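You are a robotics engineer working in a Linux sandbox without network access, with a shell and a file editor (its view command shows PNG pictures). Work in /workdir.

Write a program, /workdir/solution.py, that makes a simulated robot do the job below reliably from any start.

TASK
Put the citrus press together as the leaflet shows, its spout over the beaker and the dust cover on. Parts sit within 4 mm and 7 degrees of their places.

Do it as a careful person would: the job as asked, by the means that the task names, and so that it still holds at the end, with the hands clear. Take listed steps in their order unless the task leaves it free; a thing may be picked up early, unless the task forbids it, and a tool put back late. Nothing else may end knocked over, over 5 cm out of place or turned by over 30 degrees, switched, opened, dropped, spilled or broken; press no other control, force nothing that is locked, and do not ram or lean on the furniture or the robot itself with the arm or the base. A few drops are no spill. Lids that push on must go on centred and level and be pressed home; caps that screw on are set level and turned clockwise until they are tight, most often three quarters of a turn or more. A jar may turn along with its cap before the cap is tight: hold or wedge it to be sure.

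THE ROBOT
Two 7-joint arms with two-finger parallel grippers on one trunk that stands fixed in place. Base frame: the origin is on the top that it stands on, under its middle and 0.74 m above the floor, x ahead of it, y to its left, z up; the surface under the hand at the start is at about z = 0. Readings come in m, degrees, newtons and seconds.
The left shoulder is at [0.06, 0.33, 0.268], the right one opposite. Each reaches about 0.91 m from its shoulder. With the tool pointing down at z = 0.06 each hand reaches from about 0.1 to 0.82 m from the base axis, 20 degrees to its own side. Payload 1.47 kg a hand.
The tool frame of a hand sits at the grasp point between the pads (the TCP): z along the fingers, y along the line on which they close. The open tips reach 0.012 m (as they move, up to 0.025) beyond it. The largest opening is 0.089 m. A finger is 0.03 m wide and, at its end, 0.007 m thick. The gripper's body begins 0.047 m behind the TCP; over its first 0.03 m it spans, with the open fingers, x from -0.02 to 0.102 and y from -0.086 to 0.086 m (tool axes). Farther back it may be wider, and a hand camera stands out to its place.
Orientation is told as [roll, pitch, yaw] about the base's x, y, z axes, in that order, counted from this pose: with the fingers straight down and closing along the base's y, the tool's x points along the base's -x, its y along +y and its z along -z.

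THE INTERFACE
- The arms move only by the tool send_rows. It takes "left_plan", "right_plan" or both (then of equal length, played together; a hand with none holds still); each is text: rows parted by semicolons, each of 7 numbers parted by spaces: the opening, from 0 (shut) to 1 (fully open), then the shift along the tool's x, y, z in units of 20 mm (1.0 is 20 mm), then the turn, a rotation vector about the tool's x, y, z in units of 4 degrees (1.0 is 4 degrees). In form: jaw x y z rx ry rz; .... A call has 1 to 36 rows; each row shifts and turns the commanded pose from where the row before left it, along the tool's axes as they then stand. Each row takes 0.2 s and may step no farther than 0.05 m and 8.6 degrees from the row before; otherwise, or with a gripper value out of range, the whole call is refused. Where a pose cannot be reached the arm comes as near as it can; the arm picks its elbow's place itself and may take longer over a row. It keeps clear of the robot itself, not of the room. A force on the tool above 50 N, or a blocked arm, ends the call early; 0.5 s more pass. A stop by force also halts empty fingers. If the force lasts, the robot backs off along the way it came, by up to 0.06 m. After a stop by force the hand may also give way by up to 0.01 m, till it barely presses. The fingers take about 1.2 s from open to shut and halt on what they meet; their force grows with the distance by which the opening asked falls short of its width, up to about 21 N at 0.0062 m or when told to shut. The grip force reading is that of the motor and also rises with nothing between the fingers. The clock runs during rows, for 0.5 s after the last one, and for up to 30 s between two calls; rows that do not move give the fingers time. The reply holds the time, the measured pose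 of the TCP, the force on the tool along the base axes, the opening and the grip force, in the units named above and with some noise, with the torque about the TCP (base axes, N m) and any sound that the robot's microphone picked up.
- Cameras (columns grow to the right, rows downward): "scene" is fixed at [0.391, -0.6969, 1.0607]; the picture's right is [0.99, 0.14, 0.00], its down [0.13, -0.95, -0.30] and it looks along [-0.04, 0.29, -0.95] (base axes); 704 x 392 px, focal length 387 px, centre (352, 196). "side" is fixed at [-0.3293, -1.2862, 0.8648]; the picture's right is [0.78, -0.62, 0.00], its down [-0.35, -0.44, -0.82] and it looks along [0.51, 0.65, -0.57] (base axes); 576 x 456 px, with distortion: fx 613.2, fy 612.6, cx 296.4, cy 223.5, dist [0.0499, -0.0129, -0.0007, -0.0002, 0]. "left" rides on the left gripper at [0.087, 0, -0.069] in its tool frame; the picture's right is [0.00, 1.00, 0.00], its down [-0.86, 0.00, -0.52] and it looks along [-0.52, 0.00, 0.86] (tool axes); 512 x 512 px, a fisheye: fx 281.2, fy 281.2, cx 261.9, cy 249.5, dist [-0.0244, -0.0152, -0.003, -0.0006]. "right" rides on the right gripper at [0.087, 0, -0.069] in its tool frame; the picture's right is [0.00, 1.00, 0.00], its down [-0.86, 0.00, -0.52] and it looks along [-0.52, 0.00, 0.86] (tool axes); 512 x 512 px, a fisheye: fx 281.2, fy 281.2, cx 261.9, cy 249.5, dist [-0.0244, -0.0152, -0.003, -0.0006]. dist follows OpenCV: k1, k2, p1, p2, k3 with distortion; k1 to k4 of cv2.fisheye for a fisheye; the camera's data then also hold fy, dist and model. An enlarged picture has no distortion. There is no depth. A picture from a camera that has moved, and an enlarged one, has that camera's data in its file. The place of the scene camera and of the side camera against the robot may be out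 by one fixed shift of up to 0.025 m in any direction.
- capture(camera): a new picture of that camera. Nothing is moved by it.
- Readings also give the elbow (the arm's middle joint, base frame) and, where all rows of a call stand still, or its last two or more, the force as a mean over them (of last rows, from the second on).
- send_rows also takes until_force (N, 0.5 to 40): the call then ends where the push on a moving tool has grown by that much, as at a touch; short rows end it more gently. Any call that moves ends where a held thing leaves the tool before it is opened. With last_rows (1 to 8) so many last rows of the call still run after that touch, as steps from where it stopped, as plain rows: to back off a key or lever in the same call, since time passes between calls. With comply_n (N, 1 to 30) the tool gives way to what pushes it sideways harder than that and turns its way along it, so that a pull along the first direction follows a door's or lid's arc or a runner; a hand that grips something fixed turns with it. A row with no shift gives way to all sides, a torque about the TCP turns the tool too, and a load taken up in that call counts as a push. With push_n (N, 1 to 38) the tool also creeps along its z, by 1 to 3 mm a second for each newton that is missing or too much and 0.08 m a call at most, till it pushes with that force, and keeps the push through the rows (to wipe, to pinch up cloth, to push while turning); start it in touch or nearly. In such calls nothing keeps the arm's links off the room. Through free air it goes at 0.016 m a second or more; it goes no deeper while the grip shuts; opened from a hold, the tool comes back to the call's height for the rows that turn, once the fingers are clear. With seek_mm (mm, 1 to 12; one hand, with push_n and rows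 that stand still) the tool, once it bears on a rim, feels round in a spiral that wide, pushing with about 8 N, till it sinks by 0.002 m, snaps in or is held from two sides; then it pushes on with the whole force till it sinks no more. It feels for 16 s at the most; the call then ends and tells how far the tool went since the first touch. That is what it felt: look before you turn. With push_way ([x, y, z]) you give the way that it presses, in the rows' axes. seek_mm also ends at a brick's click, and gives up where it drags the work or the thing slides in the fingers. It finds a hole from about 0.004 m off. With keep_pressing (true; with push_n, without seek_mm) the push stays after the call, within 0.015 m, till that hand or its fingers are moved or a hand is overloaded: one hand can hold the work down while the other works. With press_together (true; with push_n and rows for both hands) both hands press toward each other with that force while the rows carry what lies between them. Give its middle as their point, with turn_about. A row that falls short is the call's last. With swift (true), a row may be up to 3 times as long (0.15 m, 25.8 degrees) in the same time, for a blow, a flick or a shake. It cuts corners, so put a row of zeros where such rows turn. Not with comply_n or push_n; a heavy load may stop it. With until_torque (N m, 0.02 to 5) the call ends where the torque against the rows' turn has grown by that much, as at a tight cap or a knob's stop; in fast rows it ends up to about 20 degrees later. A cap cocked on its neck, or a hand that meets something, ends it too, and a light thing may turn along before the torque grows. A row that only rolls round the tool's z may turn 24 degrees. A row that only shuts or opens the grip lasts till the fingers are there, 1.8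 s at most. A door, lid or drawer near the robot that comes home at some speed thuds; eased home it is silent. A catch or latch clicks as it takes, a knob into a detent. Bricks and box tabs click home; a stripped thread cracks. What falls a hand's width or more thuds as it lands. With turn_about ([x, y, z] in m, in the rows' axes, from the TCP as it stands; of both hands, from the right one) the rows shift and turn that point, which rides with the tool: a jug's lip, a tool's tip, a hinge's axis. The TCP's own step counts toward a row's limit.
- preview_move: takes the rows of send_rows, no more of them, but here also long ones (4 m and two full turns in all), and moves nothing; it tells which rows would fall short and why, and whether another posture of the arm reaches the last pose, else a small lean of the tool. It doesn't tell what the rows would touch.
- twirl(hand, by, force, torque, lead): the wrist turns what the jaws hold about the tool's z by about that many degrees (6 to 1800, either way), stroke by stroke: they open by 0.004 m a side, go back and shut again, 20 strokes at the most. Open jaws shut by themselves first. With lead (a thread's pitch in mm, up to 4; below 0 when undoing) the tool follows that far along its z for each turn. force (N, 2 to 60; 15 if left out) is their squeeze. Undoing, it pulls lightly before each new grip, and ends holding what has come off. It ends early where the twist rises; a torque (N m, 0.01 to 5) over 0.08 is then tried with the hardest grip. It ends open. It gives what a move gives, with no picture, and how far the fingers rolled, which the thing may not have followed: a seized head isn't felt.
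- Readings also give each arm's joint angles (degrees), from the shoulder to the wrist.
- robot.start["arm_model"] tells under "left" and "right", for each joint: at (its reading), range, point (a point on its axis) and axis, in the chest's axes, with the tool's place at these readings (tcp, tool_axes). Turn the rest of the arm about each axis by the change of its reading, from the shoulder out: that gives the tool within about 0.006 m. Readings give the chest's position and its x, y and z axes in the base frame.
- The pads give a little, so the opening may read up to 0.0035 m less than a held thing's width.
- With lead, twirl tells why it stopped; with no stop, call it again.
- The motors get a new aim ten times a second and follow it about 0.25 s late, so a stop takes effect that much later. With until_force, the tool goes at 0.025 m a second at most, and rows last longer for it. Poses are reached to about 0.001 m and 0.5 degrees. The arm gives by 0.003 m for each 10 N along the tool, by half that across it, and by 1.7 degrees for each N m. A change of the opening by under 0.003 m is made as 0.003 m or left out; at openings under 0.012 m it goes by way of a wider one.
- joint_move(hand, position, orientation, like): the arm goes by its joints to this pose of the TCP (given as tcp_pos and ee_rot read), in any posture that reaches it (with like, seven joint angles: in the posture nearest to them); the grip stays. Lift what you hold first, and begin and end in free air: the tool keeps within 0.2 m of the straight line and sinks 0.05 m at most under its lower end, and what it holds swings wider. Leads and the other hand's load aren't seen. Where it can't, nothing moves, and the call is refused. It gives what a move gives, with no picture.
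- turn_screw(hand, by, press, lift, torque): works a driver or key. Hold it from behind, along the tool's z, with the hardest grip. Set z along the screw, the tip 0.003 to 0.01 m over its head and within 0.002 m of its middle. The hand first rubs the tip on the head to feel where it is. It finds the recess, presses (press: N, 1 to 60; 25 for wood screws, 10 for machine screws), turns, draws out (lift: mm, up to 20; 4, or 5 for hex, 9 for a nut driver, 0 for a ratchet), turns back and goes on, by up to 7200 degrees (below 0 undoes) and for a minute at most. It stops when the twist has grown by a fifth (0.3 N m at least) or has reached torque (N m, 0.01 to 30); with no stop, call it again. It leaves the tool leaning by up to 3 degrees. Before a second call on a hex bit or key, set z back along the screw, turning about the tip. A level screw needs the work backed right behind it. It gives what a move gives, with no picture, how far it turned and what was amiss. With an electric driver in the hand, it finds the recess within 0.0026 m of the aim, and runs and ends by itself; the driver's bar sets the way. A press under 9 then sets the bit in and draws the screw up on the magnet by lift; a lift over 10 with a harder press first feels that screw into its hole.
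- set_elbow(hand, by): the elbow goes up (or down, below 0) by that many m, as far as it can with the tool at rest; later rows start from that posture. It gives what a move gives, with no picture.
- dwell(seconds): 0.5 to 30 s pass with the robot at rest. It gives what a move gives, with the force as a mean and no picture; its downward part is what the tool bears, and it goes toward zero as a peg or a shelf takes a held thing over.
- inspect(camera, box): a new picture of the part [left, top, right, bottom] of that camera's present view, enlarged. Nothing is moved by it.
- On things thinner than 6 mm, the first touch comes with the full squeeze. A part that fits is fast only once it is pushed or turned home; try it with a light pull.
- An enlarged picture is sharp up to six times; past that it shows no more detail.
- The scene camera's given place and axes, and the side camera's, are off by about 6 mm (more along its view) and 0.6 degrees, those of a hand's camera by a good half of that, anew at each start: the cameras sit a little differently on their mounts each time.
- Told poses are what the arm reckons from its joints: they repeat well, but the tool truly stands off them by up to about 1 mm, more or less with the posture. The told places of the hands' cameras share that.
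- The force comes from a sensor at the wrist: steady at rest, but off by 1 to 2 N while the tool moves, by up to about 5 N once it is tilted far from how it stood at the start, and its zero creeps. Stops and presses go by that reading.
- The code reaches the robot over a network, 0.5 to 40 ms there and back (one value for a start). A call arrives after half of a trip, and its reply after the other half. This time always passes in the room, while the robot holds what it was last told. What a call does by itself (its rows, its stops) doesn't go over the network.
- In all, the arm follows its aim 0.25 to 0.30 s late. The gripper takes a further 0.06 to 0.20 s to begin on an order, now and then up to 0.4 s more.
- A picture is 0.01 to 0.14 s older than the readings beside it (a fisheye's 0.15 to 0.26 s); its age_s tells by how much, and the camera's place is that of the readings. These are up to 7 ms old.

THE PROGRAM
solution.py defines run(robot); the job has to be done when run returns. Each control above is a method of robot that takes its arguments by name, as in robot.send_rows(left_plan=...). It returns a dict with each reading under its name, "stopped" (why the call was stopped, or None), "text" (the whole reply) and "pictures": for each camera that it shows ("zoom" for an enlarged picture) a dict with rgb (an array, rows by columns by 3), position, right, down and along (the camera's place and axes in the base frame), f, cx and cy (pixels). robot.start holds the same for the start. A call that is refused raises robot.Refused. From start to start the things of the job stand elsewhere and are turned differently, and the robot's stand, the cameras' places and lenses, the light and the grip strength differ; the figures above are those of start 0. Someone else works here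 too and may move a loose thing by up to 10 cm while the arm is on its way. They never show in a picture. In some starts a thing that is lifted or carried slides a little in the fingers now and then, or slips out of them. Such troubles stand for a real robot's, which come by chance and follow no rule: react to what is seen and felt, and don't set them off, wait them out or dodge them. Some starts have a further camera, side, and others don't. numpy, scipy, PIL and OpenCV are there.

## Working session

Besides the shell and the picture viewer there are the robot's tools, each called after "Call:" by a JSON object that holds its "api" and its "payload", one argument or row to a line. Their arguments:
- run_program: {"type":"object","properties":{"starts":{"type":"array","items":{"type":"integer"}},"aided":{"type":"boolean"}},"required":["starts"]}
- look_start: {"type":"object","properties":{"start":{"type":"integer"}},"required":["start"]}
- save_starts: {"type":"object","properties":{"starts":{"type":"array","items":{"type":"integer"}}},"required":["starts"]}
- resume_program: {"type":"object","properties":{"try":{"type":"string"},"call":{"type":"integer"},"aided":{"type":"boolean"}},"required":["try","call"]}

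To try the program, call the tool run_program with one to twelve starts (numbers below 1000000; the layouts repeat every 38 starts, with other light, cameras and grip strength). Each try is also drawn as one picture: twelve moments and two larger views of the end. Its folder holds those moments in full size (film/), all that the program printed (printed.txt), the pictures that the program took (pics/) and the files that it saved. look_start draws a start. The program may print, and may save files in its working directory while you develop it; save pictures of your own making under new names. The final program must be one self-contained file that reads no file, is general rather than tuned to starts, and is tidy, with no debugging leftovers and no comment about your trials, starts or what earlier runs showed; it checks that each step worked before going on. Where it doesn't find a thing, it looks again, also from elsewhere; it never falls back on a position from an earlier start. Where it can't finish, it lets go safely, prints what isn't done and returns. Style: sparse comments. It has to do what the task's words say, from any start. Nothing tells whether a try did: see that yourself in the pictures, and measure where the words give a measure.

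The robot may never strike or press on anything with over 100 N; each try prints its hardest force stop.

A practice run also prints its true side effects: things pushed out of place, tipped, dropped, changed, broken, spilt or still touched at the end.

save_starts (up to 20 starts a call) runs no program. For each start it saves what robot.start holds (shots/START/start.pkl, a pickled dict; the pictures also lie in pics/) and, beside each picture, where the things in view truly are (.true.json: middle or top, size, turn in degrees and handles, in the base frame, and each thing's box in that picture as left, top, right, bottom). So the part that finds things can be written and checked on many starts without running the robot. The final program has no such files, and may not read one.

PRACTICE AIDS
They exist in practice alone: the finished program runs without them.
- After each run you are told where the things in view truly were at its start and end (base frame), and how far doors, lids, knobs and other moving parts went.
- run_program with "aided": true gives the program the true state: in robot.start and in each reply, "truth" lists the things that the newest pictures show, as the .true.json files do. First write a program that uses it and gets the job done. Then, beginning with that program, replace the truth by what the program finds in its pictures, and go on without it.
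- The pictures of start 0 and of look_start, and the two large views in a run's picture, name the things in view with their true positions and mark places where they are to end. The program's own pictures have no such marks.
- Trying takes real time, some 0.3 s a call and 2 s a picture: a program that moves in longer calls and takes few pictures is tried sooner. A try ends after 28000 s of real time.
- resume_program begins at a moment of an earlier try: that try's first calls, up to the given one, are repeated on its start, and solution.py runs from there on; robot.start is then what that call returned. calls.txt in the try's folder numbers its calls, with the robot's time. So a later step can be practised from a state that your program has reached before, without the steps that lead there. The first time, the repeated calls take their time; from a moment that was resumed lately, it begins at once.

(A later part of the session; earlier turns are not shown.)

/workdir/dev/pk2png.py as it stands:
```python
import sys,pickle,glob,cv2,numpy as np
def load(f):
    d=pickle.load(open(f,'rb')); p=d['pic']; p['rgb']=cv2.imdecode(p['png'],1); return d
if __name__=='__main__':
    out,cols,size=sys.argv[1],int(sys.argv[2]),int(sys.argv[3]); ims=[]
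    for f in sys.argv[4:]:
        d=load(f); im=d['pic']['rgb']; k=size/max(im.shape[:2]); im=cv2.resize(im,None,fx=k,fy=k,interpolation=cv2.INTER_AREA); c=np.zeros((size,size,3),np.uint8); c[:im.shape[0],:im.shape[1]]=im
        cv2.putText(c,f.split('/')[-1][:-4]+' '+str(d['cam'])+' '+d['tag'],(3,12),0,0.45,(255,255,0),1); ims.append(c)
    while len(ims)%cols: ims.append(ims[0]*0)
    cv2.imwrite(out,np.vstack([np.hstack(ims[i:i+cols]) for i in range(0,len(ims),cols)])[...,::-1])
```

Call:
{"api": "run_program", "payload": {
  "starts": [13,0,16,11,4,6],
  "aided": true
}}

```text
start 13: the program ran to its end; ended at 595 s after 290 calls; force stops 0; side effects: none; picture: runs/016_start13/film.png
truly, at the start (base frame, m): citrus press base middle [0.351, -0.359, 0.057], turned 89.0 degrees; drip dish middle [0.333, -0.138, 0.01], turned -146.0 degrees; juice beaker middle [0.421, -0.51, 0.033], turned 105.0 degrees; drive spindle middle [0.224, -0.267, 0.027], turned 81.0 degrees; spouted juice bowl middle [0.532, -0.107, 0.023], turned 94.0 degrees; pulp strainer middle [0.283, 0.001, 0.015], turned -113.0 degrees; pulp paddle middle [0.185, -0.396, 0.006], turned -116.0 degrees; small reamer cone middle [0.332, -0.521, 0.019], turned -63.0 degrees; large reamer cone middle [0.4, -0.686, 0.024], turned 161.0 degrees; dust cover middle [0.177, -0.53, 0.043], turned -171.0 degrees; oregano pot middle [0.375, 0.13, 0.043], turned -85.0 degrees; brown mailer left inner wall middle [0.053, -0.917, 0.002], turned to 0.0 degrees (shut 90.0, open 0.0); terracotta sample middle [0.18, -0.9, 0.008], turned -85.0 degrees; brown mailer left wall top middle [0.053, -0.949, 0.002], turned to 0.0 degrees (shut 90.0, open 0.0); paprika pot middle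 [0.285, 0.13, 0.043], turned -82.0 degrees; turmeric pot middle [0.39, 0.215, 0.043], turned -102.0 degrees
truly, at the end (base frame, m): citrus press base middle [0.351, -0.359, 0.057], turned 89.0 degrees; drip dish middle [0.412, -0.361, 0.016], turned 115.0 degrees; juice beaker middle [0.421, -0.51, 0.033], turned 105.0 degrees; drive spindle middle [0.224, -0.267, 0.027], turned 81.0 degrees; spouted juice bowl middle [0.532, -0.107, 0.023], turned 94.0 degrees; pulp strainer middle [0.283, 0.001, 0.015], turned -113.0 degrees; pulp paddle middle [0.185, -0.396, 0.006], turned -116.0 degrees; small reamer cone middle [0.332, -0.521, 0.019], turned -63.0 degrees; large reamer cone middle [0.4, -0.686, 0.024], turned 161.0 degrees; dust cover middle [0.177, -0.53, 0.043], turned -171.0 degrees; sea salt tin middle [0.205, 0.5, 0.041], turned -87.0 degrees; cross divider middle [0.26, 0.61, 0.028], turned 0.0 degrees; divider holder middle [0.31, 0.655, 0.009], turned -90.0 degrees; bamboo caddy middle [0.34, 0.41, 0.023], turned -90.0 degrees; brown mailer left front ear middle [-0.029, -0.991, 0.002], turned to -0.0 degrees (shut 90.0, open 0.0); cumin pot middle [0.205, 0.3, 0.043], turned -96.0 degrees
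truly, parts that move: brown mailer left inner wall turns from 90 (shut) to 0 (open) degrees: 0 at the start, 0 to 0 on the way, 0 at the end; brown mailer left wall top turns from 90 (shut) to 0 (open) degrees: 0 at the start, 0 to 0 on the way, 0 at the end; brown mailer left outer wall turns from 90 (shut) to 0 (open) degrees: -0 at the start, -0 to -0 on the way, -0 at the end; brown mailer left back ear turns from 90 (shut) to 0 (open) degrees: 0 at the start, 0 to 0 on the way, 0 at the end; brown mailer left front ear turns from 90 (shut) to 0 (open) degrees: -0 at the start, -0 to -0 on the way, -0 at the end
Not done: the dish is not fitted

start 0: the program ran to its end; ended at 599 s after 364 calls; force stops 0; side effects: none; picture: runs/016_start0/film.png
truly, at the start (base frame, m): citrus press base middle [0.396, -0.301, 0.057], turned -81.0 degrees; drip dish middle [0.186, -0.214, 0.01], turned -125.0 degrees; juice beaker middle [0.468, -0.652, 0.033], turned 21.0 degrees; drive spindle middle [0.38, -0.19, 0.027], turned -73.0 degrees; spouted juice bowl middle [0.469, -0.029, 0.023], turned 177.0 degrees; pulp strainer middle [0.294, -0.062, 0.015], turned -29.0 degrees; pulp paddle middle [0.22, -0.402, 0.006], turned -179.0 degrees; small reamer cone middle [0.169, -0.327, 0.019], turned -138.0 degrees; large reamer cone middle [0.229, -0.57, 0.024], turned 174.0 degrees; dust cover middle [0.408, -0.463, 0.043], turned -98.0 degrees; oregano pot middle [0.425, 0.13, 0.043], turned -85.0 degrees; paprika pot middle [0.335, 0.13, 0.043], turned -82.0 degrees; terracotta sample middle [0.23, -0.9, 0.008], turned -85.0 degrees; brown mailer left inner wall middle [0.103, -0.917, 0.002], turned to 0.0 degrees (shut 90.0, open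 0.0); pepper pot middle [0.35, 0.215, 0.043], turned -76.0 degrees; turmeric pot middle [0.44, 0.215, 0.043], turned -102.0 degrees
truly, at the end (base frame, m): citrus press base middle [0.396, -0.301, 0.057], turned -81.0 degrees; drip dish middle [0.335, -0.311, 0.016], turned -101.0 degrees; juice beaker middle [0.336, -0.312, 0.043], turned 61.0 degrees; drive spindle middle [0.435, -0.294, 0.129], turned -173.0 degrees; spouted juice bowl middle [0.416, -0.298, 0.118], turned -80.0 degrees; pulp strainer middle [0.436, -0.294, 0.141], turned -81.0 degrees; pulp paddle middle [0.436, -0.294, 0.14], turned 100.0 degrees; small reamer cone middle [0.436, -0.295, 0.165], turned -172.0 degrees; large reamer cone middle [0.436, -0.296, 0.173], turned -117.0 degrees; dust cover middle [0.436, -0.294, 0.183], turned -33.0 degrees; leaflet middle [0.626, -0.607, 0.133], turned -90.0 degrees
truly, parts that move: brown mailer left inner wall turns from 90 (shut) to 0 (open) degrees: 0 at the start, 0 to 0 on the way, 0 at the end; brown mailer left wall top turns from 90 (shut) to 0 (open) degrees: 0 at the start, 0 to 0 on the way, 0 at the end; brown mailer left back ear turns from 90 (shut) to 0 (open) degrees: 0 at the start, 0 to 0 on the way, 0 at the end; brown mailer left front ear turns from 90 (shut) to 0 (open) degrees: -0 at the start, -0 to -0 on the way, -0 at the end; brown mailer left lid wing turns from 90 (shut) to 0 (open) degrees: 0 at the start, 0 to 0 on the way, 0 at the end; brown mailer left outer wall turns from 90 (shut) to 0 (open) degrees: -0 at the start, -0 to -0 on the way, -0 at the end

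start 16: the program ran to its end; ended at 526 s after 325 calls; force stops 0; side effects: none; picture: runs/016_start16/film.png
truly, at the start (base frame, m): citrus press base middle [0.383, -0.3, 0.057], turned -73.0 degrees; drip dish middle [0.174, -0.329, 0.01], turned -23.0 degrees; juice beaker middle [0.345, -0.605, 0.033], turned 167.0 degrees; drive spindle middle [0.201, -0.641, 0.027], turned 41.0 degrees; spouted juice bowl middle [0.374, -0.083, 0.023], turned -43.0 degrees; pulp strainer middle [0.136, -0.093, 0.015], turned 175.0 degrees; pulp paddle middle [0.322, -0.706, 0.006], turned -97.0 degrees; small reamer cone middle [0.216, -0.445, 0.019], turned -62.0 degrees; large reamer cone middle [0.183, -0.536, 0.024], turned -100.0 degrees; dust cover middle [0.384, -0.48, 0.043], turned -88.0 degrees; oregano pot middle [0.375, 0.08, 0.043], turned -85.0 degrees; turmeric pot middle [0.39, 0.165, 0.043], turned -102.0 degrees; paprika pot middle [0.285, 0.08, 0.043], turned -82.0 degrees; pepper pot middle [0.3, 0.165, 0.043], turned -76.0 degrees; brown mailer left inner wall middle [0.053, -0.967, 0.002], turned to 0.0 degrees (shut 90.0, open 0.0); terracotta sample middle [0.18, -0.95, 0.008], turned -85.0 degrees
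truly, at the end (base frame, m): citrus press base middle [0.383, -0.3, 0.057], turned -73.0 degrees; drip dish middle [0.323, -0.318, 0.016], turned -77.0 degrees; juice beaker middle [0.324, -0.319, 0.043], turned -86.0 degrees; drive spindle middle [0.422, -0.288, 0.129], turned 107.0 degrees; spouted juice bowl middle [0.404, -0.293, 0.118], turned -73.0 degrees; pulp strainer middle [0.422, -0.288, 0.141], turned 72.0 degrees; pulp paddle middle [0.422, -0.288, 0.14], turned -73.0 degrees; small reamer cone middle [0.422, -0.289, 0.165], turned 17.0 degrees; large reamer cone middle [0.422, -0.289, 0.173], turned -38.0 degrees; dust cover middle [0.423, -0.289, 0.183], turned -56.0 degrees
truly, parts that move: brown mailer left inner wall turns from 90 (shut) to 0 (open) degrees: 0 at the start, 0 to 0 on the way, 0 at the end; brown mailer left front ear turns from 90 (shut) to 0 (open) degrees: -0 at the start, -0 to -0 on the way, -0 at the end; brown mailer left wall top turns from 90 (shut) to 0 (open) degrees: 0 at the start, 0 to 0 on the way, 0 at the end; brown mailer left back ear turns from 90 (shut) to 0 (open) degrees: 0 at the start, 0 to 0 on the way, 0 at the end; brown mailer left lid wing turns from 90 (shut) to 0 (open) degrees: 0 at the start, 0 to 0 on the way, 0 at the end

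start 11: the program ran to its end; ended at 142 s after 80 calls; force stops 0; side effects: cp beaker is still touched; picture: runs/016_start11/film.png
truly, at the start (base frame, m): citrus press base middle [0.375, 0.01, 0.057], turned -90.0 degrees; drip dish middle [0.396, 0.141, 0.01], turned 143.0 degrees; juice beaker middle [0.071, -0.17, 0.033], turned 146.0 degrees; drive spindle middle [0.121, -0.249, 0.027], turned -23.0 degrees; spouted juice bowl middle [0.555, 0.188, 0.023], turned 169.0 degrees; pulp strainer middle [0.334, 0.285, 0.015], turned -156.0 degrees; pulp paddle middle [0.206, 0.074, 0.006], turned 166.0 degrees; small reamer cone middle [0.238, -0.105, 0.019], turned 174.0 degrees; large reamer cone middle [0.229, -0.278, 0.024], turned -37.0 degrees; dust cover middle [0.405, -0.205, 0.043], turned -104.0 degrees; leaflet middle [0.625, -0.208, 0.133], turned -87.0 degrees; paprika pot middle [0.335, 0.43, 0.043], turned -82.0 degrees; oregano pot middle [0.425, 0.43, 0.043], turned -85.0 degrees
truly, at the end (base frame, m): citrus press base middle [0.375, 0.01, 0.057], turned -90.0 degrees; drip dish middle [0.313, 0.01, 0.016], turned -128.0 degrees; juice beaker middle [0.071, -0.17, 0.083], turned 146.0 degrees; drive spindle middle [0.121, -0.249, 0.027], turned -23.0 degrees; spouted juice bowl middle [0.555, 0.188, 0.023], turned 169.0 degrees; pulp strainer middle [0.334, 0.285, 0.015], turned -156.0 degrees; pulp paddle middle [0.206, 0.074, 0.006], turned 166.0 degrees; small reamer cone middle [0.238, -0.105, 0.019], turned 174.0 degrees; large reamer cone middle [0.229, -0.278, 0.024], turned -37.0 degrees; dust cover middle [0.405, -0.205, 0.043], turned -104.0 degrees
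truly, parts that move: brown mailer right front ear turns from 90 (shut) to 0 (open) degrees: -0 at the start, -0 to -0 on the way, -0 at the end; brown mailer front wall turns from 90 (shut) to 0 (open) degrees: 0 at the start, 0 to 0 on the way, 0 at the end; brown mailer left front ear turns from 90 (shut) to 0 (open) degrees: -0 at the start, -0 to -0 on the way, -0 at the end; brown mailer left back ear turns from 90 (shut) to 0 (open) degrees: 0 at the start, 0 to 0 on the way, 0 at the end; brown mailer left lid wing turns from 90 (shut) to 0 (open) degrees: 0 at the start, 0 to 0 on the way, 0 at the end; brown mailer left outer wall turns from 90 (shut) to 0 (open) degrees: -0 at the start, -0 to -0 on the way, -0 at the end; brown mailer back wall turns from 90 (shut) to 0 (open) degrees: -0 at the start, -0 to -0 on the way, -0 at the end; brown mailer lid turns from 90 (shut) to 0 (open) degrees: -0 at the start, -0 to -0 on the way, -0 at the end
Not done: the beaker cannot be brought there as it is held

start 4: the program ran to its end; ended at 637 s after 395 calls; force stops 0; side effects: none; picture: runs/016_start4/film.png
truly, at the start (base frame, m): citrus press base middle [0.375, 0.034, 0.057], turned -86.0 degrees; drip dish middle [0.186, -0.171, 0.01], turned 157.0 degrees; juice beaker middle [0.422, -0.349, 0.033], turned -54.0 degrees; drive spindle middle [0.235, -0.019, 0.027], turned -157.0 degrees; spouted juice bowl middle [0.46, 0.287, 0.023], turned -8.0 degrees; pulp strainer middle [0.282, 0.222, 0.015], turned -94.0 degrees; pulp paddle middle [0.155, 0.057, 0.006], turned 139.0 degrees; small reamer cone middle [0.333, -0.114, 0.019], turned 95.0 degrees; large reamer cone middle [0.309, -0.239, 0.024], turned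 173.0 degrees; dust cover middle [0.435, -0.155, 0.043], turned -90.0 degrees; leaflet middle [0.617, -0.284, 0.133], turned -91.0 degrees; paprika pot middle [0.335, 0.43, 0.043], turned -82.0 degrees; oregano pot middle [0.425, 0.43, 0.043], turned -85.0 degrees
truly, at the end (base frame, m): citrus press base middle [0.375, 0.034, 0.057], turned -86.0 degrees; drip dish middle [0.313, 0.029, 0.016], turned 66.0 degrees; juice beaker middle [0.314, 0.03, 0.043], turned 145.0 degrees; drive spindle middle [0.415, 0.037, 0.129], turned -176.0 degrees; spouted juice bowl middle [0.396, 0.035, 0.118], turned -86.0 degrees; pulp strainer middle [0.416, 0.037, 0.141], turned -121.0 degrees; pulp paddle middle [0.415, 0.037, 0.14], turned 94.0 degrees; small reamer cone middle [0.415, 0.037, 0.165], turned 4.0 degrees; large reamer cone middle [0.416, 0.037, 0.173], turned 175.0 degrees; dust cover middle [0.417, 0.037, 0.183], turned -86.0 degrees; brown mailer front wall middle [0.02, -0.8, 0.002], turned to 0.0 degrees (shut 90.0, open 0.0); brown mailer right front ear middle [0.021, -0.909, 0.002], turned to -0.0 degrees (shut 90.0, open 0.0); brown mailer left front ear middle [0.021, -0.691, 0.002], turned to -0.0 degrees (shut 90.0, open 0.0); brown mailer middle [0.104, -0.8, 0.002], turned -90.0 degrees
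truly, parts that move: brown mailer front wall turns from 90 (shut) to 0 (open) degrees: 0 at the start, 0 to 0 on the way, 0 at the end; brown mailer right front ear turns from 90 (shut) to 0 (open) degrees: -0 at the start, -0 to -0 on the way, -0 at the end; brown mailer left front ear turns from 90 (shut) to 0 (open) degrees: -0 at the start, -0 to -0 on the way, -0 at the end; brown mailer left back ear turns from 90 (shut) to 0 (open) degrees: 0 at the start, 0 to 0 on the way, 0 at the end; brown mailer left inner wall turns from 90 (shut) to 0 (open) degrees: 0 at the start, 0 to 0 on the way, 0 at the end; brown mailer left lid wing turns from 90 (shut) to 0 (open) degrees: 0 at the start, 0 to 0 on the way, 0 at the end; brown mailer left wall top turns from 90 (shut) to 0 (open) degrees: 0 at the start, 0 to 0 on the way, 0 at the end; brown mailer left outer wall turns from 90 (shut) to 0 (open) degrees: -0 at the start, -0 to -0 on the way, -0 at the end

start 6: the program ran to its end; ended at 892 s after 483 calls; force stops 0; side effects: none; picture: runs/016_start6/film.png
truly, at the start (base frame, m): citrus press base middle [0.438, -0.089, 0.057], turned -179.0 degrees; drip dish middle [0.356, 0.083, 0.01], turned 9.0 degrees; juice beaker middle [0.275, -0.087, 0.033], turned -58.0 degrees; drive spindle middle [0.314, 0.201, 0.027], turned 25.0 degrees; spouted juice bowl middle [0.539, 0.194, 0.023], turned -79.0 degrees; pulp strainer middle [0.285, 0.299, 0.015], turned -84.0 degrees; pulp paddle middle [0.187, 0.099, 0.006], turned -134.0 degrees; small reamer cone middle [0.282, -0.204, 0.019], turned 132.0 degrees; large reamer cone middle [0.41, -0.271, 0.024], turned -74.0 degrees; dust cover middle [0.129, -0.105, 0.043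], turned -85.0 degrees; leaflet middle [0.63, -0.326, 0.133], turned -87.0 degrees
truly, at the end (base frame, m): citrus press base middle [0.438, -0.089, 0.057], turned -179.0 degrees; drip dish middle [0.436, -0.026, 0.016], turned -107.0 degrees; juice beaker middle [0.435, -0.028, 0.043], turned 149.0 degrees; drive spindle middle [0.439, -0.128, 0.129], turned 90.0 degrees; spouted juice bowl middle [0.438, -0.109, 0.118], turned -178.0 degrees; pulp strainer middle [0.439, -0.128, 0.141], turned -82.0 degrees; pulp paddle middle [0.44, -0.128, 0.14], turned -179.0 degrees; small reamer cone middle [0.44, -0.129, 0.165], turned 88.0 degrees; large reamer cone middle [0.44, -0.128, 0.173], turned -12.0 degrees; dust cover middle [0.44, -0.128, 0.183], turned -53.0 degrees; brown mailer front wall middle [0.02, -0.8, 0.002], turned to 0.0 degrees (shut 90.0, open 0.0); brown mailer right front ear middle [0.021, -0.909, 0.002], turned to -0.0 degrees (shut 90.0, open 0.0); leaflet middle [0.63, -0.326, 0.133], turned -87.0 degrees; brown mailer left front ear middle [0.021, -0.691, 0.002], turned to -0.0 degrees (shut 90.0, open 0.0); brown mailer middle [0.103, -0.8, 0.002], turned -90.0 degrees
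truly, parts that move: brown mailer front wall turns from 90 (shut) to 0 (open) degrees: 0 at the start, 0 to 0 on the way, 0 at the end; brown mailer right front ear turns from 90 (shut) to 0 (open) degrees: -0 at the start, -0 to -0 on the way, -0 at the end; brown mailer left front ear turns from 90 (shut) to 0 (open) degrees: -0 at the start, -0 to -0 on the way, -0 at the end; brown mailer left back ear turns from 90 (shut) to 0 (open) degrees: 0 at the start, 0 to 0 on the way, 0 at the end; brown mailer left inner wall turns from 90 (shut) to 0 (open) degrees: 0 at the start, 0 to 0 on the way, 0 at the end; brown mailer left lid wing turns from 90 (shut) to 0 (open) degrees: 0 at the start, 0 to 0 on the way, 0 at the end; brown mailer left wall top turns from 90 (shut) to 0 (open) degrees: 0 at the start, 0 to 0 on the way, 0 at the end; brown mailer left outer wall turns from 90 (shut) to 0 (open) degrees: -0 at the start, -0 to -0 on the way, -0 at the end
```

```bash
cd /workdir && python3 dev/sum.py runs/016_*
```

```text
== runs/016_start0 [364 599s] DON
   [107 182s] load beaker 0.46/0.56 width 56.8 (-0.4 0.5 -12.7|0.0 0.0 -0.0) ERR[0.4 -0.2 0.5]
   [131 217s] load spindle 0.60/0.78 width 10.0 (0.7 0.0 -0.2|-0.0 -0.0 0.0) ERR[0.9 -0.1 -0.4 y0.6]
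   [209 343s] WAY small cone 3.8 right -35 40 [ 0.26 -0.13]
      [214] preview right hand would fall short: row 19 (row 19: the arm would meet the robot's body; short by 0.067 m and 0.0 degrees; another posture of the arm reaches the last pose)
   [214 350s] NOTE blocked True (360.0 -326.8 329.8|178.5 -23.5 0.0) (172.8 -329.0 142.6|-166.1 21.8 52.4)
   [214 350s] WAY small cone 5.7 right -35 40 [ 0.26 -0.13]
      [217] preview right hand would fall short: row 18 (row 18: the arm would meet the robot's body; short by 0.111 m and 0.0 degrees; no clear posture reaches the last pose from here)
   [217 355s] NOTE blocked True (359.3 -318.6 330.0|166.2 68.8 -0.1) (171.9 -325.7 142.6|147.9 61.4 -46.6)
   [217 355s] WAY small cone 8.5 right -35 40 [ 0.26 -0.13]
      [220] preview right hand would fall short: row 15, 16, 17, 18 (row 15: the arm would meet the robot's body; short by 0.006 m and 0.0 degrees; no clear posture reaches the last pose from h
   [220 360s] NOTE blocked True (360.1 -332.5 329.7|-155.8 89.8 0.1) (171.3 -331.0 142.6|-136.0 78.4 42.9)
   [220 360s] WAY small cone 9.8 right 24 40 [ 0.38 -0.13]
      [223] preview right hand would fall short: row 15, 16, 17, 18 (row 15: the arm would meet the robot's body; short by 0.007 m and 0.0 degrees; no clear posture reaches the last pose from h
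   [223 365s] NOTE blocked True (359.9 -324.5 330.0|-90.3 155.5 -0.2) (169.7 -328.0 142.3|79.3 -137.1 16.8)
   [223 365s] WAY small cone 12.1 right 24 40 [ 0.38 -0.13]
      [226] preview right hand would fall short: row 15, 16, 17, 18 (row 15: the arm would meet the robot's body; short by 0.008 m and 0.0 degrees; no clear posture reaches the last pose from h
   [226 373s] NOTE blocked True (360.2 -325.1 329.5|89.9 156.0 0.0) (169.7 -328.3 142.3|-79.1 -137.2 -16.8)
   [226 373s] WAY small cone 13.7 right -35 40 [ 0.26 -0.13]
      [229] preview right hand would fall short: row 18 (row 18: the arm would meet the robot's body; short by 0.109 m and 0.0 degrees; no clear posture reaches the last pose from here)
   [229 379s] NOTE blocked True (359.5 -318.3 330.1|166.2 69.0 0.0) (171.9 -325.7 142.6|147.9 61.4 -46.6)
   [229 379s] WAY small cone 15.0 right -35 40 [ 0.26 -0.13]
      [232] preview right hand would fall short: row 19 (row 19: the arm would meet the robot's body; short by 0.067 m and 0.0 degrees; another posture of the arm reaches the last pose)
   [232 384s] NOTE blocked True (359.4 -327.7 330.0|-178.3 23.0 -0.2) (172.8 -329.0 142.6|-166.1 21.8 52.4)
   [232 384s] WAY small cone 17.8 right 24 40 [ 0.38 -0.13]
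      [235] preview right hand would fall short: row 15, 16, 17, 18 (row 15: the arm would meet the robot's body; short by 0.007 m and 0.0 degrees; no clear posture reaches the last pose from h
   [235 390s] NOTE blocked True (359.7 -324.5 329.9|-90.3 155.5 0.0) (169.7 -328.0 142.3|79.3 -137.1 16.8)
   [235 390s] MISHAP no hand can take the small cone TRUE [0.169, -0.327, 0.019] z[0.0, 0.038] tilt 0 yaw -138.0
   [255 416s]    after TRUE [0.169, -0.327, 0.019] z[0.0, 0.038] tilt 0 yaw -138.0
   [255 416s] WAY small cone 19.8 right -35 40 [ 0.26 -0.13]
      [260] preview right hand would fall short: row 15, 16, 17, 18 (row 15: the arm would meet the robot's body; short by 0.006 m and 0.0 degrees; no clear posture reaches the last pose from h
   [260 433s] NOTE blocked True (359.8 -328.0 330.4|-155.7 90.1 0.3) (170.9 -329.3 142.6|-136.0 78.4 42.9)
   [260 433s] WAY small cone 21.4 right -24 40 [ 0.26 -0.13]
      [263] preview right hand would fall short: row 15, 16, 17, 18 (row 15: the arm would meet the robot's body; short by 0.006 m and 0.0 degrees; no clear posture reaches the last pose from h
   [263 439s] NOTE blocked True (359.5 -320.2 330.3|-155.9 -90.0 0.2) (169.3 -326.3 142.3|143.1 82.8 -30.4)
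   [263 439s] WAY small cone 23.5 right 24 40 [ 0.38 -0.13]
      [266] preview right hand would fall short: row 15, 16, 17, 18 (row 15: the arm would meet the robot's body; short by 0.007 m and 0.0 degrees; no clear posture reaches the last pose from h
   [266 445s] NOTE blocked True (359.3 -320.8 330.3|89.8 155.9 -0.3) (169.3 -326.6 142.3|-79.1 -137.2 -16.8)
   [266 445s] WAY small cone 24.7 right -24 40 [ 0.26 -0.13]
  ok dish 0.4, beake 1.8, spind 0.9/-2°, bowl 0.8/1°, strai 0.9, paddl 0.9/1°, small 0.5/-1°, large 1.3, cover 0.9
== runs/016_start11 [80 142s] FAIL
   [24 34s] found strainer [(0.14, 0.34, 0.29), (0.07, 0.56, 0.18)] ERR[5.5 0.3 0.0]
   [79 140s] NOTE blocked False (71.0 -170.8 96.1|136.6 104.8 -14.6) (313.9 10.7 140.4|22.5 166.6 -2.5)
   [79 140s] NOTE blocked False (71.0 -170.8 96.1|136.6 104.8 -14.6) (312.7 10.9 140.4|-175.8 23.7 18.5)
   [79 140s] NOTE blocked False (71.0 -170.8 96.1|136.6 104.8 -14.6) (312.8 10.5 140.4|170.3 45.1 -17.9)
   [79 140s] NOTE blocked False (71.0 -170.8 96.1|136.6 104.8 -14.6) (313.8 11.1 140.4|-21.4 166.7 2.1)
   [79 140s] MISHAP the beaker cannot be brought there as it is held TRUE [0.071, -0.17, 0.063] z[0.03, 0.096] tilt 0 yaw 146.0
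   [80 142s] NOTE blocked False (70.7 -170.9 115.9|136.6 104.8 -14.6) (400.3 160.6 105.4|84.8 146.7 -9.0)
   [80 142s] NOTE blocked False (70.7 -170.9 115.9|136.6 104.8 -14.6) (159.6 -19.3 105.4|161.4 66.8 -17.0)
   [80 142s] NOTE blocked False (70.7 -170.9 115.9|136.6 104.8 -14.6) (399.5 161.4 105.4|-169.9 45.6 17.8)
   [80 142s] NOTE blocked False (70.7 -170.9 115.9|136.6 104.8 -14.6) (159.4 -18.8 105.4|-175.8 23.2 18.5)
   [80 142s] FAILED the beaker cannot be brought there as it is held
== runs/016_start13 [290 595s] FAI
      [57 t=103.9] send_rows STOP stopped in row 21 (right hand): the held thing left the tool; the commanded pose is now the measured one
   [57 104s] MISHAP the dish slipped out of the fingers TRUE [0.407, -0.367, 0.02] z[0.004, 0.036] tilt 8 yaw 116.0
   [81 136s]    after TRUE [0.407, -0.367, 0.02] z[0.004, 0.036] tilt 8 yaw 116.0
      [84] joint_move REFUSED it found no way there; nothing moved
   [88 175s] look dish 0.35/1.00 (-0.1 2.0 0.0|0.0 0.0 -0.0) ERR[6.8 2.9 -4.0 tilt8]
   [90 177s] look dish 0.26/1.00 (-1.0 1.0 0.0|0.0 0.0 -0.0) ERR[5.8 3.8 -4.0 tilt8]
   [90 177s] MISHAP the dish is not where it was TRUE [0.407, -0.367, 0.02] z[0.004, 0.036] tilt 8 yaw 116.0
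   [112 207s] found dish [(0.17, 0.41, -0.37), (0.08, 0.39, 0.14)] ERR[6.1 0.3 -4.0 tilt8]
   [112 207s]    after TRUE [0.407, -0.367, 0.02] z[0.004, 0.036] tilt 8 yaw 116.0
   [119 242s] look dish 0.33/1.00 (-2.8 3.0 0.0|0.0 0.0 0.0) ERR[-4.8 6.4 -4.0 tilt8]
   [123 248s] MISHAP the fingers missed the dish TRUE [0.411, -0.363, 0.019] z[0.005, 0.033] tilt 6 yaw 116.0
   [147 280s] found dish [(0.18, 0.42, -0.36), (0.08, 0.39, 0.14)] ERR[6.5 -0.6 -5.0 tilt6]
   [147 280s]    after TRUE [0.41, -0.363, 0.019] z[0.005, 0.033] tilt 6 yaw 116.0
   [147 280s] WAY dish 8.7 right 24 70 [ 0.22 -0.69]
   [154 320s] look dish 0.36/1.00 (-1.9 -0.1 0.0|0.0 0.0 0.0) ERR[4.6 -0.7 -5.0 tilt6]
   [160 327s] MISHAP the fingers missed the dish TRUE [0.412, -0.365, 0.019] z[0.005, 0.034] tilt 6 yaw 116.0
   [184 361s] found dish [(0.19, 0.42, -0.36), (0.08, 0.39, 0.14)] ERR[5.8 2.1 -4.0 tilt6]
   [184 361s]    after TRUE [0.411, -0.365, 0.019] z[0.004, 0.034] tilt 6 yaw 116.0
   [184 361s] WAY dish 10.1 right -12 70 [ 0.22 -0.69]
   [193 404s] look dish 0.35/1.00 (-1.0 2.0 0.0|0.0 0.0 -0.0) ERR[6.1 5.4 -4.0 tilt6]
   [197 409s] MISHAP the fingers missed the dish TRUE [0.412, -0.362, 0.018] z[0.006, 0.03] tilt 4 yaw 115.0
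   [221 442s]    after TRUE [0.412, -0.361, 0.016] z[0.006, 0.025] tilt 0 yaw 115.0
   [221 442s] WAY dish 11.6 right -12 70 [ 0.22 -0.69]
   [228 482s] look dish 0.38/1.00 (1.7 0.3 0.0|0.0 0.0 0.0) ERR[2.3 -0.9 -6.0]
   [230 484s] look dish 0.25/1.00 (1.9 -4.1 0.0|0.0 0.0 -0.0) ERR[4.2 -5.0 -6.0]
   [230 484s] MISHAP the dish is not where it was TRUE [0.412, -0.361, 0.016] z[0.006, 0.025] tilt 0 yaw 115.0
   [253 513s] found dish [(0.12, 0.41, -0.36), (0.08, 0.39, 0.15)] ERR[0.9 -1.4 -6.0]
   [253 513s]    after TRUE [0.412, -0.361, 0.016] z[0.006, 0.025] tilt 0 yaw 115.0
   [253 513s] WAY dish 14.2 right 24 70 [ 0.22 -0.69]
   [260 555s] look dish 0.38/1.00 (0.1 3.1 0.0|0.0 0.0 -0.0) ERR[0.9 1.8 -6.0]
   [262 557s] look dish 0.33/1.00 (-0.0 -2.9 0.0|0.0 0.0 0.0) ERR[0.9 -1.1 -6.0]
   [266 561s] MISHAP the fingers missed the dish TRUE [0.412, -0.361, 0.016] z[0.006, 0.025] tilt 0 yaw 115.0
   [290 595s] found dish [(0.1, 0.42, -0.37), (0.09, 0.39, 0.14)] ERR[3.7 -4.1 -6.0]
   [290 595s]    after TRUE [0.412, -0.361, 0.016] z[0.006, 0.025] tilt 0 yaw 115.0
   [290 595s] FAILED the dish is not fitted
== runs/016_start16 [325 526s] DON
   [24 31s] WAY dish 4.4 right -35 8 [ 0.28 -0.21]
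   [39 82s] load dish 0.34/0.37 width 5.1 (1.2 0.9 0.4|0.0 -0.0 -0.0) ERR[-7.3 -0.8 0.6 tilt2]
   [128 219s] load beaker 0.45/0.58 width 56.4 (0.5 -0.8 0.4|0.0 -0.0 -0.0) ERR[-0.7 0.6 0.4]
   [155 260s] pushed spindle {} short 1.6 [0.2 0.  0.1] ERR[-1.0 -0.3 -0.4 y0.0] 
  ok dish 0.7, beake 0.9, spind 0.8/0°, bowl 1.3/0°, strai 0.8, paddl 0.8/0°, small 1.0/0°, large 1.0, cover 1.9
== runs/016_start4 [395 636s] DON
   [110 186s] pushed beaker {} short 2.0 [0.2 0.3 6.1] ERR[-0.3 -0.2 2.0] 
   [112 204s] pushed beaker {'seek_mm': 3} short 1.6 [2.1 0.7 6.5] ERR[0.3 0.3 1.6] 
   [116 209s] NOT SEATED beaker [0.68] (-0.1 -2.9 0.8|0.1 -0.2 0.1) REL[2.7 -101.3 10.0 y81 t0]
   [204 346s] MISHAP the fingers missed the strainer TRUE [0.281, 0.224, 0.015] z[0.0, 0.03] tilt 0 yaw -96.0
   [228 377s]    after TRUE [0.281, 0.224, 0.015] z[0.0, 0.03] tilt 0 yaw -96.0
   [324 530s] look large cone 0.04/1.00 (10.4 4.8 0.0|0.0 0.0 0.0) ERR[18.7 -73.1 0.0]
   [324 530s] MISHAP the large cone is not where it was TRUE [0.301, -0.161, 0.024] z[0.0, 0.048] tilt 0 yaw 171.0
   [347 558s]    after TRUE [0.301, -0.161, 0.024] z[0.0, 0.048] tilt 0 yaw 171.0
  ok dish 0.7, beake 0.9, spind 0.2/0°, bowl 0.5/0°, strai 1.1, paddl 0.2/0°, small 0.2/0°, large 1.1, cover 2.1
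== runs/016_start6 [483 892s] DON
   [60 111s] load dish 0.73/0.69 width 7.3 (-0.7 -0.6 -6.1|-0.0 0.0 -0.0) ERR[0.1 0.8 0.5 tilt1]
   [74 130s] look beaker 0.03/1.00 (5.2 4.2 0.0|0.0 0.0 0.0) ERR[-30.6 -79.7 0.0]
   [74 130s] MISHAP the beaker is not where it was TRUE [0.31, -0.003, 0.033] z[0.0, 0.066] tilt 0 yaw -59.0
   [97 158s]    after TRUE [0.31, -0.003, 0.033] z[0.0, 0.066] tilt 0 yaw -59.0
   [133 224s] load beaker 0.45/0.53 width 55.7 (1.3 0.0 2.6|-0.0 -0.0 0.0) ERR[0.1 -0.1 2.7]
   [136 231s] pushed beaker {} short 2.5 [-2.   1.3  7.8] ERR[-0.6 0.0 2.5] 
   [138 249s] pushed beaker {'seek_mm': 3} short 2.3 [3.  0.  6.2] ERR[0.1 -0.0 2.3] 
   [143 254s] load beaker 0.52/0.53 width 55.7 (0.5 0.2 -0.1|-0.0 -0.0 0.0) ERR[-0.9 -0.2 3.0 tilt1]
   [146 260s] pushed beaker {} short 2.3 [-1.7  0.4  8. ] ERR[-0.7 -0.2 2.3] 
   [148 278s] pushed beaker {'seek_mm': 3} short 1.6 [2.6 1.8 4.9] ERR[-0.2 -0.2 1.6] 
   [152 283s] NOT SEATED beaker [0.72] (0.1 3.4 1.6|0.1 -0.0 0.7) REL[2.0 -99.0 10.0 y-77 t0]
   [173 322s] load beaker 0.41/0.61 width 56.8 (0.4 0.7 0.7|-0.0 0.0 -0.0) ERR[0.8 0.5 2.5]
   [176 329s] pushed beaker {} short 2.5 [-2.3 -0.2  7.1] ERR[0.5 0.2 2.5] 
   [178 347s] pushed beaker {'seek_mm': 3} short 2.1 [ 0.5 -2.1  7.9] ERR[0.2 -0.3 2.1] 
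   [183 352s] load beaker 0.46/0.61 width 56.8 (-0.4 0.6 -0.7|0.0 -0.0 -0.0) ERR[0.6 0.5 1.8]
   [186 359s] pushed beaker {} short 2.0 [-1.6 -1.1  8.9] ERR[0.4 -0.2 2.0] 
   [188 377s] pushed beaker {'seek_mm': 3} short 1.6 [-0.2 -2.2  7.1] ERR[0.3 0.7 1.6] 
   [192 382s] NOT SEATED beaker [0.8] (-2.1 2.3 0.6|-0.1 0.0 -0.1) REL[2.9 -104.1 10.0 y117 t0]
   [240 457s] pushed spindle {} short 8.6 [-3.   3.4  8.7] ERR[-0.7 0.6 -0.4 y0.3 tilt1] 
      [242 t=462.0] send_rows STOP stopped in row 4 (left hand): it sank and bears again, or is held from two sides; the commanded pose is now the measured one
   [242 462s] pushed spindle {'seek_mm': 3} short -0.2 [-0.5 -0.1  0. ] ERR[-0.1 -0.6 -0.2 y0.3 tilt1] 
   [246 466s] NOT SEATED spindle [0.76] (0.8 -0.6 0.3|0.1 -0.1 -0.2) REL[-0.3 0.0 103.0 y-180 t0]
   [268 496s] pushed spindle {} short -0.1 [-3.2  2.9  7.6] ERR[-0.8 -1.1 -0.1 y-0.3] 
      [288 t=523.2] send_rows STOP stopped in row 6 (left hand): the held thing left the tool; the commanded pose is now the measured one
   [288 523s] MISHAP the bowl slipped out of the fingers TRUE [0.576, 0.18, 0.023] z[0.0, 0.046] tilt 0 yaw -101.0
   [312 557s]    after TRUE [0.576, 0.18, 0.023] z[0.0, 0.045] tilt 0 yaw -101.0
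   [342 626s] pushed bowl {} short 5.4 [-2.7 -1.8  6.7] ERR[0.7 -0.0 0.4 y7.7] 
      [344 t=634.6] send_rows STOP stopped in row 4 (right hand): it sank and bears again, or is held from two sides; the commanded pose is now the measured one
   [344 635s] pushed bowl {'seek_mm': 3} short 2.3 [-0.2  0.4  1.9] ERR[1.3 -0.2 3.3 y7.8 tilt3] 
   [349 642s] load bowl 0.61/0.75 width 26.8 (0.5 -1.3 0.6|-1.7 -0.5 -7.6) ERR[-0.0 0.8 2.7 y-0.0 tilt2]
  ok dish 1.3, beake 2.1, spind 1.0/-1°, bowl 1.0/1°, strai 1.0, paddl 1.6/0°, small 1.3/-3°, large 1.6, cover 1.6
```

```bash
cd /workdir && sed -n '/\[266 445s\] WAY/,/SEATED small/p' runs/016_start0/log.txt | cut -c1-200 | head -24; echo; grep -n -B8 -A1 'slipped' runs/016_start13/log.txt | cut -c1-200; echo; grep -h 'slipped' runs/0*/log.txt | cut -c1-150; grep -A1 'SEATED spindle' runs/016_start6/log.txt | cut -c1-200
```

```text
[266 445s] WAY small cone 24.7 right -24 40 [ 0.26 -0.13]
[271 457s] look small cone 0.72/1.00 (0.0 -1.2 0.0|0.0 0.0 0.0) ERR[0.3 -0.6 0.0]
[273 459s] look small cone 0.72/1.00 (0.2 -0.1 0.0|0.0 0.0 0.0) ERR[0.5 -0.7 0.0]
[276 465s] closed on small cone width 40.0 off (-1.1 -0.3 0.4|0.4 0.2 -0.1) [-0.5 -0.3 -0.6]
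[277 465s] ref [0.67] (0.9 0.6 -0.3|-0.4 -0.2 0.1) bias (-0.1 0.0 -0.1|-0.0 -0.0 -0.0)
[281 472s] load small cone 0.71/0.67 width 40.0 (-0.5 0.1 0.1|0.0 0.0 0.0) ERR[-0.0 -0.1 0.0]
[285 480s] WAY small cone 0.2 right 0 40 False
[292 490s] look small cone 0.72/1.00 (0.9 -0.3 0.0|0.0 0.0 0.0) ERR[0.8 0.6 0.0]
[294 492s] look small cone 0.73/1.00 (-0.5 0.5 0.0|0.0 0.0 -0.0) ERR[0.1 0.6 0.0]
[297 498s] closed on small cone width 40.0 off (0.5 0.1 0.1|0.2 -0.2 0.4) [-0.5  0.1 -0.1]
[298 498s] ref [0.68] (-0.3 0.3 -0.1|-0.2 0.2 -0.4) bias (0.2 -0.0 0.3|0.0 -0.0 -0.0)
[302 505s] press 0.73/0.73 (-0.2 0.2 0.0|0.0 0.0 0.0) ERR[0.8 0.2 0.0 y-0.0]
[302 505s]   anchor spindle [0.64] (0.0 0.1 -0.0|0.0 0.0 0.0) ERR[0.8 0.1 0.0 y-0.0]
[304 508s] load small cone 0.73/0.67 width 40.0 (0.7 -0.1 -0.0|-0.0 0.0 0.0) ERR[0.6 0.3 0.1]
[306 511s] touch small cone True short 9.5 [-1.3  0.1  0.5] ERR[0.3 1.4 0.5]
[308 514s] touch small cone True short 9.1 [-1.3  0.3  0.4] ERR[-0.2 0.5 0.1]
[310 518s] touch small cone True short 0.2 [-1.4  0.1  0.3] ERR[-0.1 0.7 0.2]
[314 523s] SEATED small cone 0.66/1.00/0.66 (0.7 -0.1 0.0|-0.3 -0.3 16.1) (-0.0 0.0 0.1|0.4 0.4 0.0) ERR[0.2 -0.5 0.0] REL[0.5 1.4 146.0 y-92 t0]

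15-[38 78s] calib view [0.67] (1.6 -1.0 0.9|0.0 0.0 -1.5)
16-[41 81s] calib view [0.75] (1.8 -0.3 0.8|0.0 0.0 -1.4)
17-[41 81s] calibrated right [0.8  0.74 0.7  0.68 0.74] (0.2 -2.2 -6.1|0.3 -0.1 -0.4) ERR[-0.3 -0.6 0.0 y-0.0]
18-[48 91s] look dish 0.78/1.00 (-1.4 -0.4 0.0|0.0 0.0 0.0) ERR[0.4 -0.4 0.0]
19-[50 93s] look dish 0.72/1.00 (0.1 -0.1 0.0|0.0 0.0 -0.0) ERR[0.5 -0.5 0.0]
20-[53 98s] closed on dish width 6.9 off (0.0 0.2 0.2|0.1 -0.1 -0.3) [0.1 0.  0.4]
21-[54 98s] ref [0.69] (-0.2 0.5 -0.3|-0.1 0.1 0.3) bias (0.0 0.1 0.1|-0.0 -0.0 -0.0)
22-   [57 t=103.9] send_rows STOP stopped in row 21 (right hand): the held thing left the tool; the commanded pose is now the measured one
23:[57 104s] MISHAP the dish slipped out of the fingers TRUE [0.407, -0.367, 0.02] z[0.004, 0.036] tilt 8 yaw 116.0
24-[81 136s] found base [(0.36, 0.31, -0.36), (0.13, 0.31, -0.39)] ERR[1.1 -0.9 0.0 y0.2]

[57 100s] MISHAP the dish slipped out of the fingers TRUE [0.358, -0.164, 0.01] z[0.0, 0.019] tilt 0 yaw -155.0
[414 796s] MISHAP the bowl slipped out of the fingers TRUE [0.513, -0.111, 0.023] z[0.0, 0.045] tilt 0 yaw 128.0
[452 862s] MISHAP the bowl slipped out of the fingers TRUE [0.512, -0.112, 0.023] z[0.0, 0.045] tilt 0 yaw 130.0
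[690 1283s] MISHAP the large cone slipped out of the fingers TRUE [0.451, -0.463, 0.024] z[0.0, 0.048] tilt 0 yaw 135.0
[326 535s] MISHAP the paddle slipped out of the fingers TRUE [0.459, -0.222, 0.006] z[0.0, 0.012] tilt 0 yaw -147.0
[337 576s] MISHAP the paddle slipped out of the fingers TRUE [0.213, -0.244, 0.006] z[0.0, 0.012] tilt 0 yaw 160.0
[57 104s] MISHAP the dish slipped out of the fingers TRUE [0.407, -0.367, 0.02] z[0.004, 0.036] tilt 8 yaw 116.0
[288 523s] MISHAP the bowl slipped out of the fingers TRUE [0.576, 0.18, 0.023] z[0.0, 0.046] tilt 0 yaw -101.0
[246 466s] SEATED spindle 0.55/1.00/0.76 (1.7 -1.5 -0.0|-1.3 -1.5 1.2) (-0.9 0.9 0.3|1.4 1.4 -1.4) ERR[1.0 -2.0 -0.0 y1.7] REL[-0.3 0.0 103.0 y-180 t0]
[246 466s] NOT SEATED spindle [0.76] (0.8 -0.6 0.3|0.1 -0.1 -0.2) REL[-0.3 0.0 103.0 y-180 t0]
[246 466s] WAY spindle 0.2 left 0 10 False
--
[272 501s] SEATED spindle 0.81/1.00/0.82 (0.8 -0.3 -0.0|-0.2 -0.2 0.3) (-0.1 0.1 0.0|0.2 0.1 -0.1) ERR[-0.3 -0.5 -0.0 y-0.1] REL[-0.3 -1.0 103.0 y-89 t0]
[272 501s] WAY bowl 1.1 left 0 29 False
```

```bash
cd /workdir && cat dev/data.py | head -60; cat dev/fake.py; ls shots | wc -l; ls shots | tr '\n' ' '; python3 - <<'E'
import pickle
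s=pickle.load(open('shots/0/start.pkl','rb'))
for k,v in s['arm_model'].items():
    if k=='right': print(k,v)
E
```

```text
import sys,glob,pickle,os,time
sys.path.insert(0,'dev')
for f in sorted(glob.glob('src/[1234]*.py')): exec(compile(open(f).read(),f,'exec'))
from pk2png import load
np.set_printoptions(precision=3,suppress=True,linewidth=200)
N={'citrus press base':'base','drip dish':'dish','juice beaker':'beaker','drive spindle':'spindle','spouted juice bowl':'bowl','pulp strainer':'strainer','pulp paddle':'paddle','small reamer cone':'small cone','large reamer cone':'large cone','dust cover':'cover'}
def tpose(t):
    return frame(*t['centre'][:2],t['foot_top_z'][0],t['yaw'])@frame(0,{'citrus press base':.04,'spouted juice bowl':.019}.get(t['name'],0))
def pics(run,tag=None):
    D=[dict(load(f),file=f) for f in sorted(glob.glob(run+'/v*.pkl'))]
    return [d for d in D if tag is None or d['tag'].startswith(tag)]
def draw(v,items,k=1,im=None,col=(255,0,255)):
    if im is None: im=cv2.resize(v.rgb,None,fx=k,fy=k,interpolation=cv2.INTER_CUBIC)
    for sh,T,*hid in items:
        P,D=v.visible_edges(sh,T,*hid)
        for u in (v.project(apply(T,P))+.5)*k-.5: cv2.circle(im,(int(round(u[0]*16)),int(round(u[1]*16))),12,col,-1,cv2.LINE_AA,4)
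    return im
def save(ims,cols,f='tmp/a.png'):
    ims=list(ims)
    while len(ims)%cols: ims.append(ims[0]*0)
    cv2.imwrite(f,np.vstack([np.hstack(ims[i:i+cols]) for i in range(0,len(ims),cols)])[...,::-1])
def toolpose(d):
    r=d['reading']; s=d['cam']; T=frame(*r[s+'_tcp_pos']); T[:3,:3]=Rotation.from_euler('xyz',r[s+'_ee_rot'],degrees=True).as_matrix()@np.diag([-1.,1,-1]); return T
def mkview(d,mount=np.eye(4)):
    v=View(d['pic'],mount,[(gripper_shape(d['reading'][d['cam']+'_gripper_width']),toolpose(d))]); v.side=d['cam']; return v
"""Kinematic stand-in: runs the job's planning with perfect sight."""
exec(open('dev/data.py').read())
import json
LOG=[]
def tag(t): pass
def note(*a): LOG.append(' '.join(map(str,a)))
def show(*a): return ''
err=rel=state=show
exec(compile(open('src/50_job.py').read(),'src/50_job.py','exec'))
def truth(s):
    T={}
    for f in glob.glob('shots/%d/pics/*.true.json'%s):
        for t in json.load(open(f))['things']: T[t['name']]=t
    return T
class Fake:
    class Refused(Exception): pass
    def __init__(s,k):
        s.start=pickle.load(open('shots/%d/start.pkl'%k,'rb')); s.r={a:b for a,b in s.start.items() if a!='pictures'}; s.r['stopped']=None; s.width=0.03; s.T={}; s.rows=0
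    def put(s,side,T):
        s.r=dict(s.r); s.r[side+'_tcp_pos']=T[:3,3]; s.r[side+'_ee_rot']=Rotation.from_matrix(T[:3,:3]@DOWN[:3,:3]).as_euler('xyz',degrees=True)
    def poses(s,kw):
        side='left' if 'left_plan' in kw else 'right'; T=s.job.arms[side].pose; out=[]
        for row in kw[side+'_plan'].split(';'):
            v=np.array(row.split(),float); T=T@twist([*(v[1:4]*0.02),*np.radians(v[4:]*4)]); out.append(T)
        return side,out,v[0]
    def send_rows(s,**kw):
        side,P,jaw=s.poses(kw); s.put(side,P[-1]); s.r[side+'_gripper_width']=jaw*FULL_OPENING if jaw else s.width; s.rows+=len(P)
        for a in s.job.arms.values(): a.reading=s.r
        return s.r
    def preview_move(s,**kw):
        side,P,_=s.poses(kw); w=[norm(wrist_centre(side,T)) for T in P]
        ok=0.1<min(w) and max(w)<0.646 and max(abs(plain_posture(side,T)[6]) for T in P)<175
        if not ok: note('preview',side,round(min(w),3),round(max(w),3),max(abs(plain_posture(side,T)[6]) for T in P))
        return {'text':'every row is in reach' if ok else 'no'}
    def joint_move(s,hand,position,orientation,like):
        T=frame(*position); T[:3,:3]=Rotation.from_euler('xyz',orientation,degrees=True).as_matrix()@DOWN[:3,:3]; s.put(hand,T)
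        for a in s.job.arms.values(): a.reading=s.r
        return s.r
S7=np.array([0.7])
class V: mount=np.eye(4)
refind=lambda view,shape,T,*a,**k:(T,0.7)
fit=lambda views,shape,T,*a,**k:(T,S7)
fit_held=lambda view,name,hand,hold,usual:(hand@hold,0.7)
fit_turn=lambda view,name,T,*a:(T,1.0)
fit_in_depth=lambda view,shape,T:(T,S7)
search=lambda views,shape,T,*a,**k:[(1,T)]
calibrate=lambda s,bodies,v:({n:b[1] for n,b in bodies.items()},S7)
Arm.close_up=lambda *a,**k:V()
_take=Job.take
def take(s,arm,name,grip): arm.robot.width=grip.width; _take(s,arm,name,grip)
Job.take=take
def play(k,change=None):
    LOG.clear(); tr=truth(k); r=Fake(k); job=r.job=Job(r); R=job.room
    def survey(*a):
        if not R.easels:
            R.loose={N[n]:tpose(t) for n,t in tr.items() if n in N}
            ys=[T[1,3] for T in R.loose.values()]; R.span=(min(ys),max(ys))
            t=tr.get('leaflet'); R.easels=[frame(*t['centre'][:2],0,t['yaw'])@frame(0,-.094) if t else frame(.532,-.607,0,-90)]
            if change: change(R)
    job.survey=survey
    try: job.work(); ok=len(R.fitted)==9
    except Mishap as m: note('FAILED',m); ok=False
    return ok,job
def shuffle(seed):
    def change(R):
        rng=np.random.default_rng(seed)
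        for name in SEATS:
            for _ in range(30):
                a=rng.uniform(0,7); T=frame(*(rng.uniform(0.03,0.1)*np.array([np.cos(a),np.sin(a)])))@R.loose[name]@frame(yaw=rng.uniform(0,360))
                P=apply(T,SHAPES[name].points)*(1,1,0)
                if post_distance(P,np.vstack([R.posts([name]),np.array(MAST_AND_COLUMNS)+(0,0,.015,0)])).min()>0.02 and P[:,0].min()>0 and R.over_things([T],np.array([[0,0,0,norm(SHAPES[name].points[:,:2]).max()]]),np.zeros((0,4)))[0]>0.01: R.loose[name]=T; break
    return change
if __name__=='__main__':
    for a in sys.argv[1:]:
        k=int(a); t0=time.time(); ok,job=play(k%20,shuffle(k) if k>=20 else None)
        W=[l.split() for l in LOG if l.startswith('WAY')]
        print(k,'ok' if ok else 'FAIL','%.0fs'%(time.time()-t0),job.arms['left'].robot.rows,' '.join(re.sub(r'WAY (\w\w)[a-z ]* (\S+) (.)\w+ (\S+) \d+ (.).*',lambda m:'%s:%s%s%s%s'%(m[1],m[3].upper(),m[2],'/'+m[4] if m[4]!='0' else '','>' if m[5]=='[' else ''),l) for l in LOG if l.startswith('WAY'))[:260]) if (re:=__import__('re')) else 0
        for l in [l for l in LOG if l.startswith(('MISHAP','preview','FAILED','NOTE'))][:5]: print('    ',l)
20
0 1 10 11 12 13 14 15 16 17 18 19 2 3 4 5 6 7 8 9 right {'at': [-70.76, -15.19, -0.64, 121.24, -0.23, 73.83, 108.52], 'range': [[-175.0, 175.0], [-116.0, 118.0], [-175.0, 175.0], [-3.0, 181.0], [-175.0, 175.0], [-95.0, 178.0], [-175.0, 175.0]], 'point': [[0.06, -0.33, 0.0], [0.06, -0.33, 0.0], [0.0347, -0.2575, 0.2828], [0.0508, -0.3056, 0.2966], [0.1628, -0.6378, 0.2763], [0.1628, -0.6378, 0.2763], [0.1872, -0.71, 0.1795]], 'axis': [[0.0, 0.0, 1.0], [0.9441, 0.3296, 0.0], [-0.0863, 0.2473, 0.9651], [0.9476, 0.3193, 0.0029], [0.3076, -0.9104, -0.2765], [0.9473, 0.3204, -0.0009], [-0.0002, -0.0022, -1.0]], 'slides':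 [False, False, False, False, False, False, False], 'tcp': [0.1871, -0.7103, 0.0297], 'tool_axes': [[-1.0, -0.0029, 0.0002], [-0.0029, 1.0, -0.0022], [-0.0002, -0.0022, -1.0]]}
```

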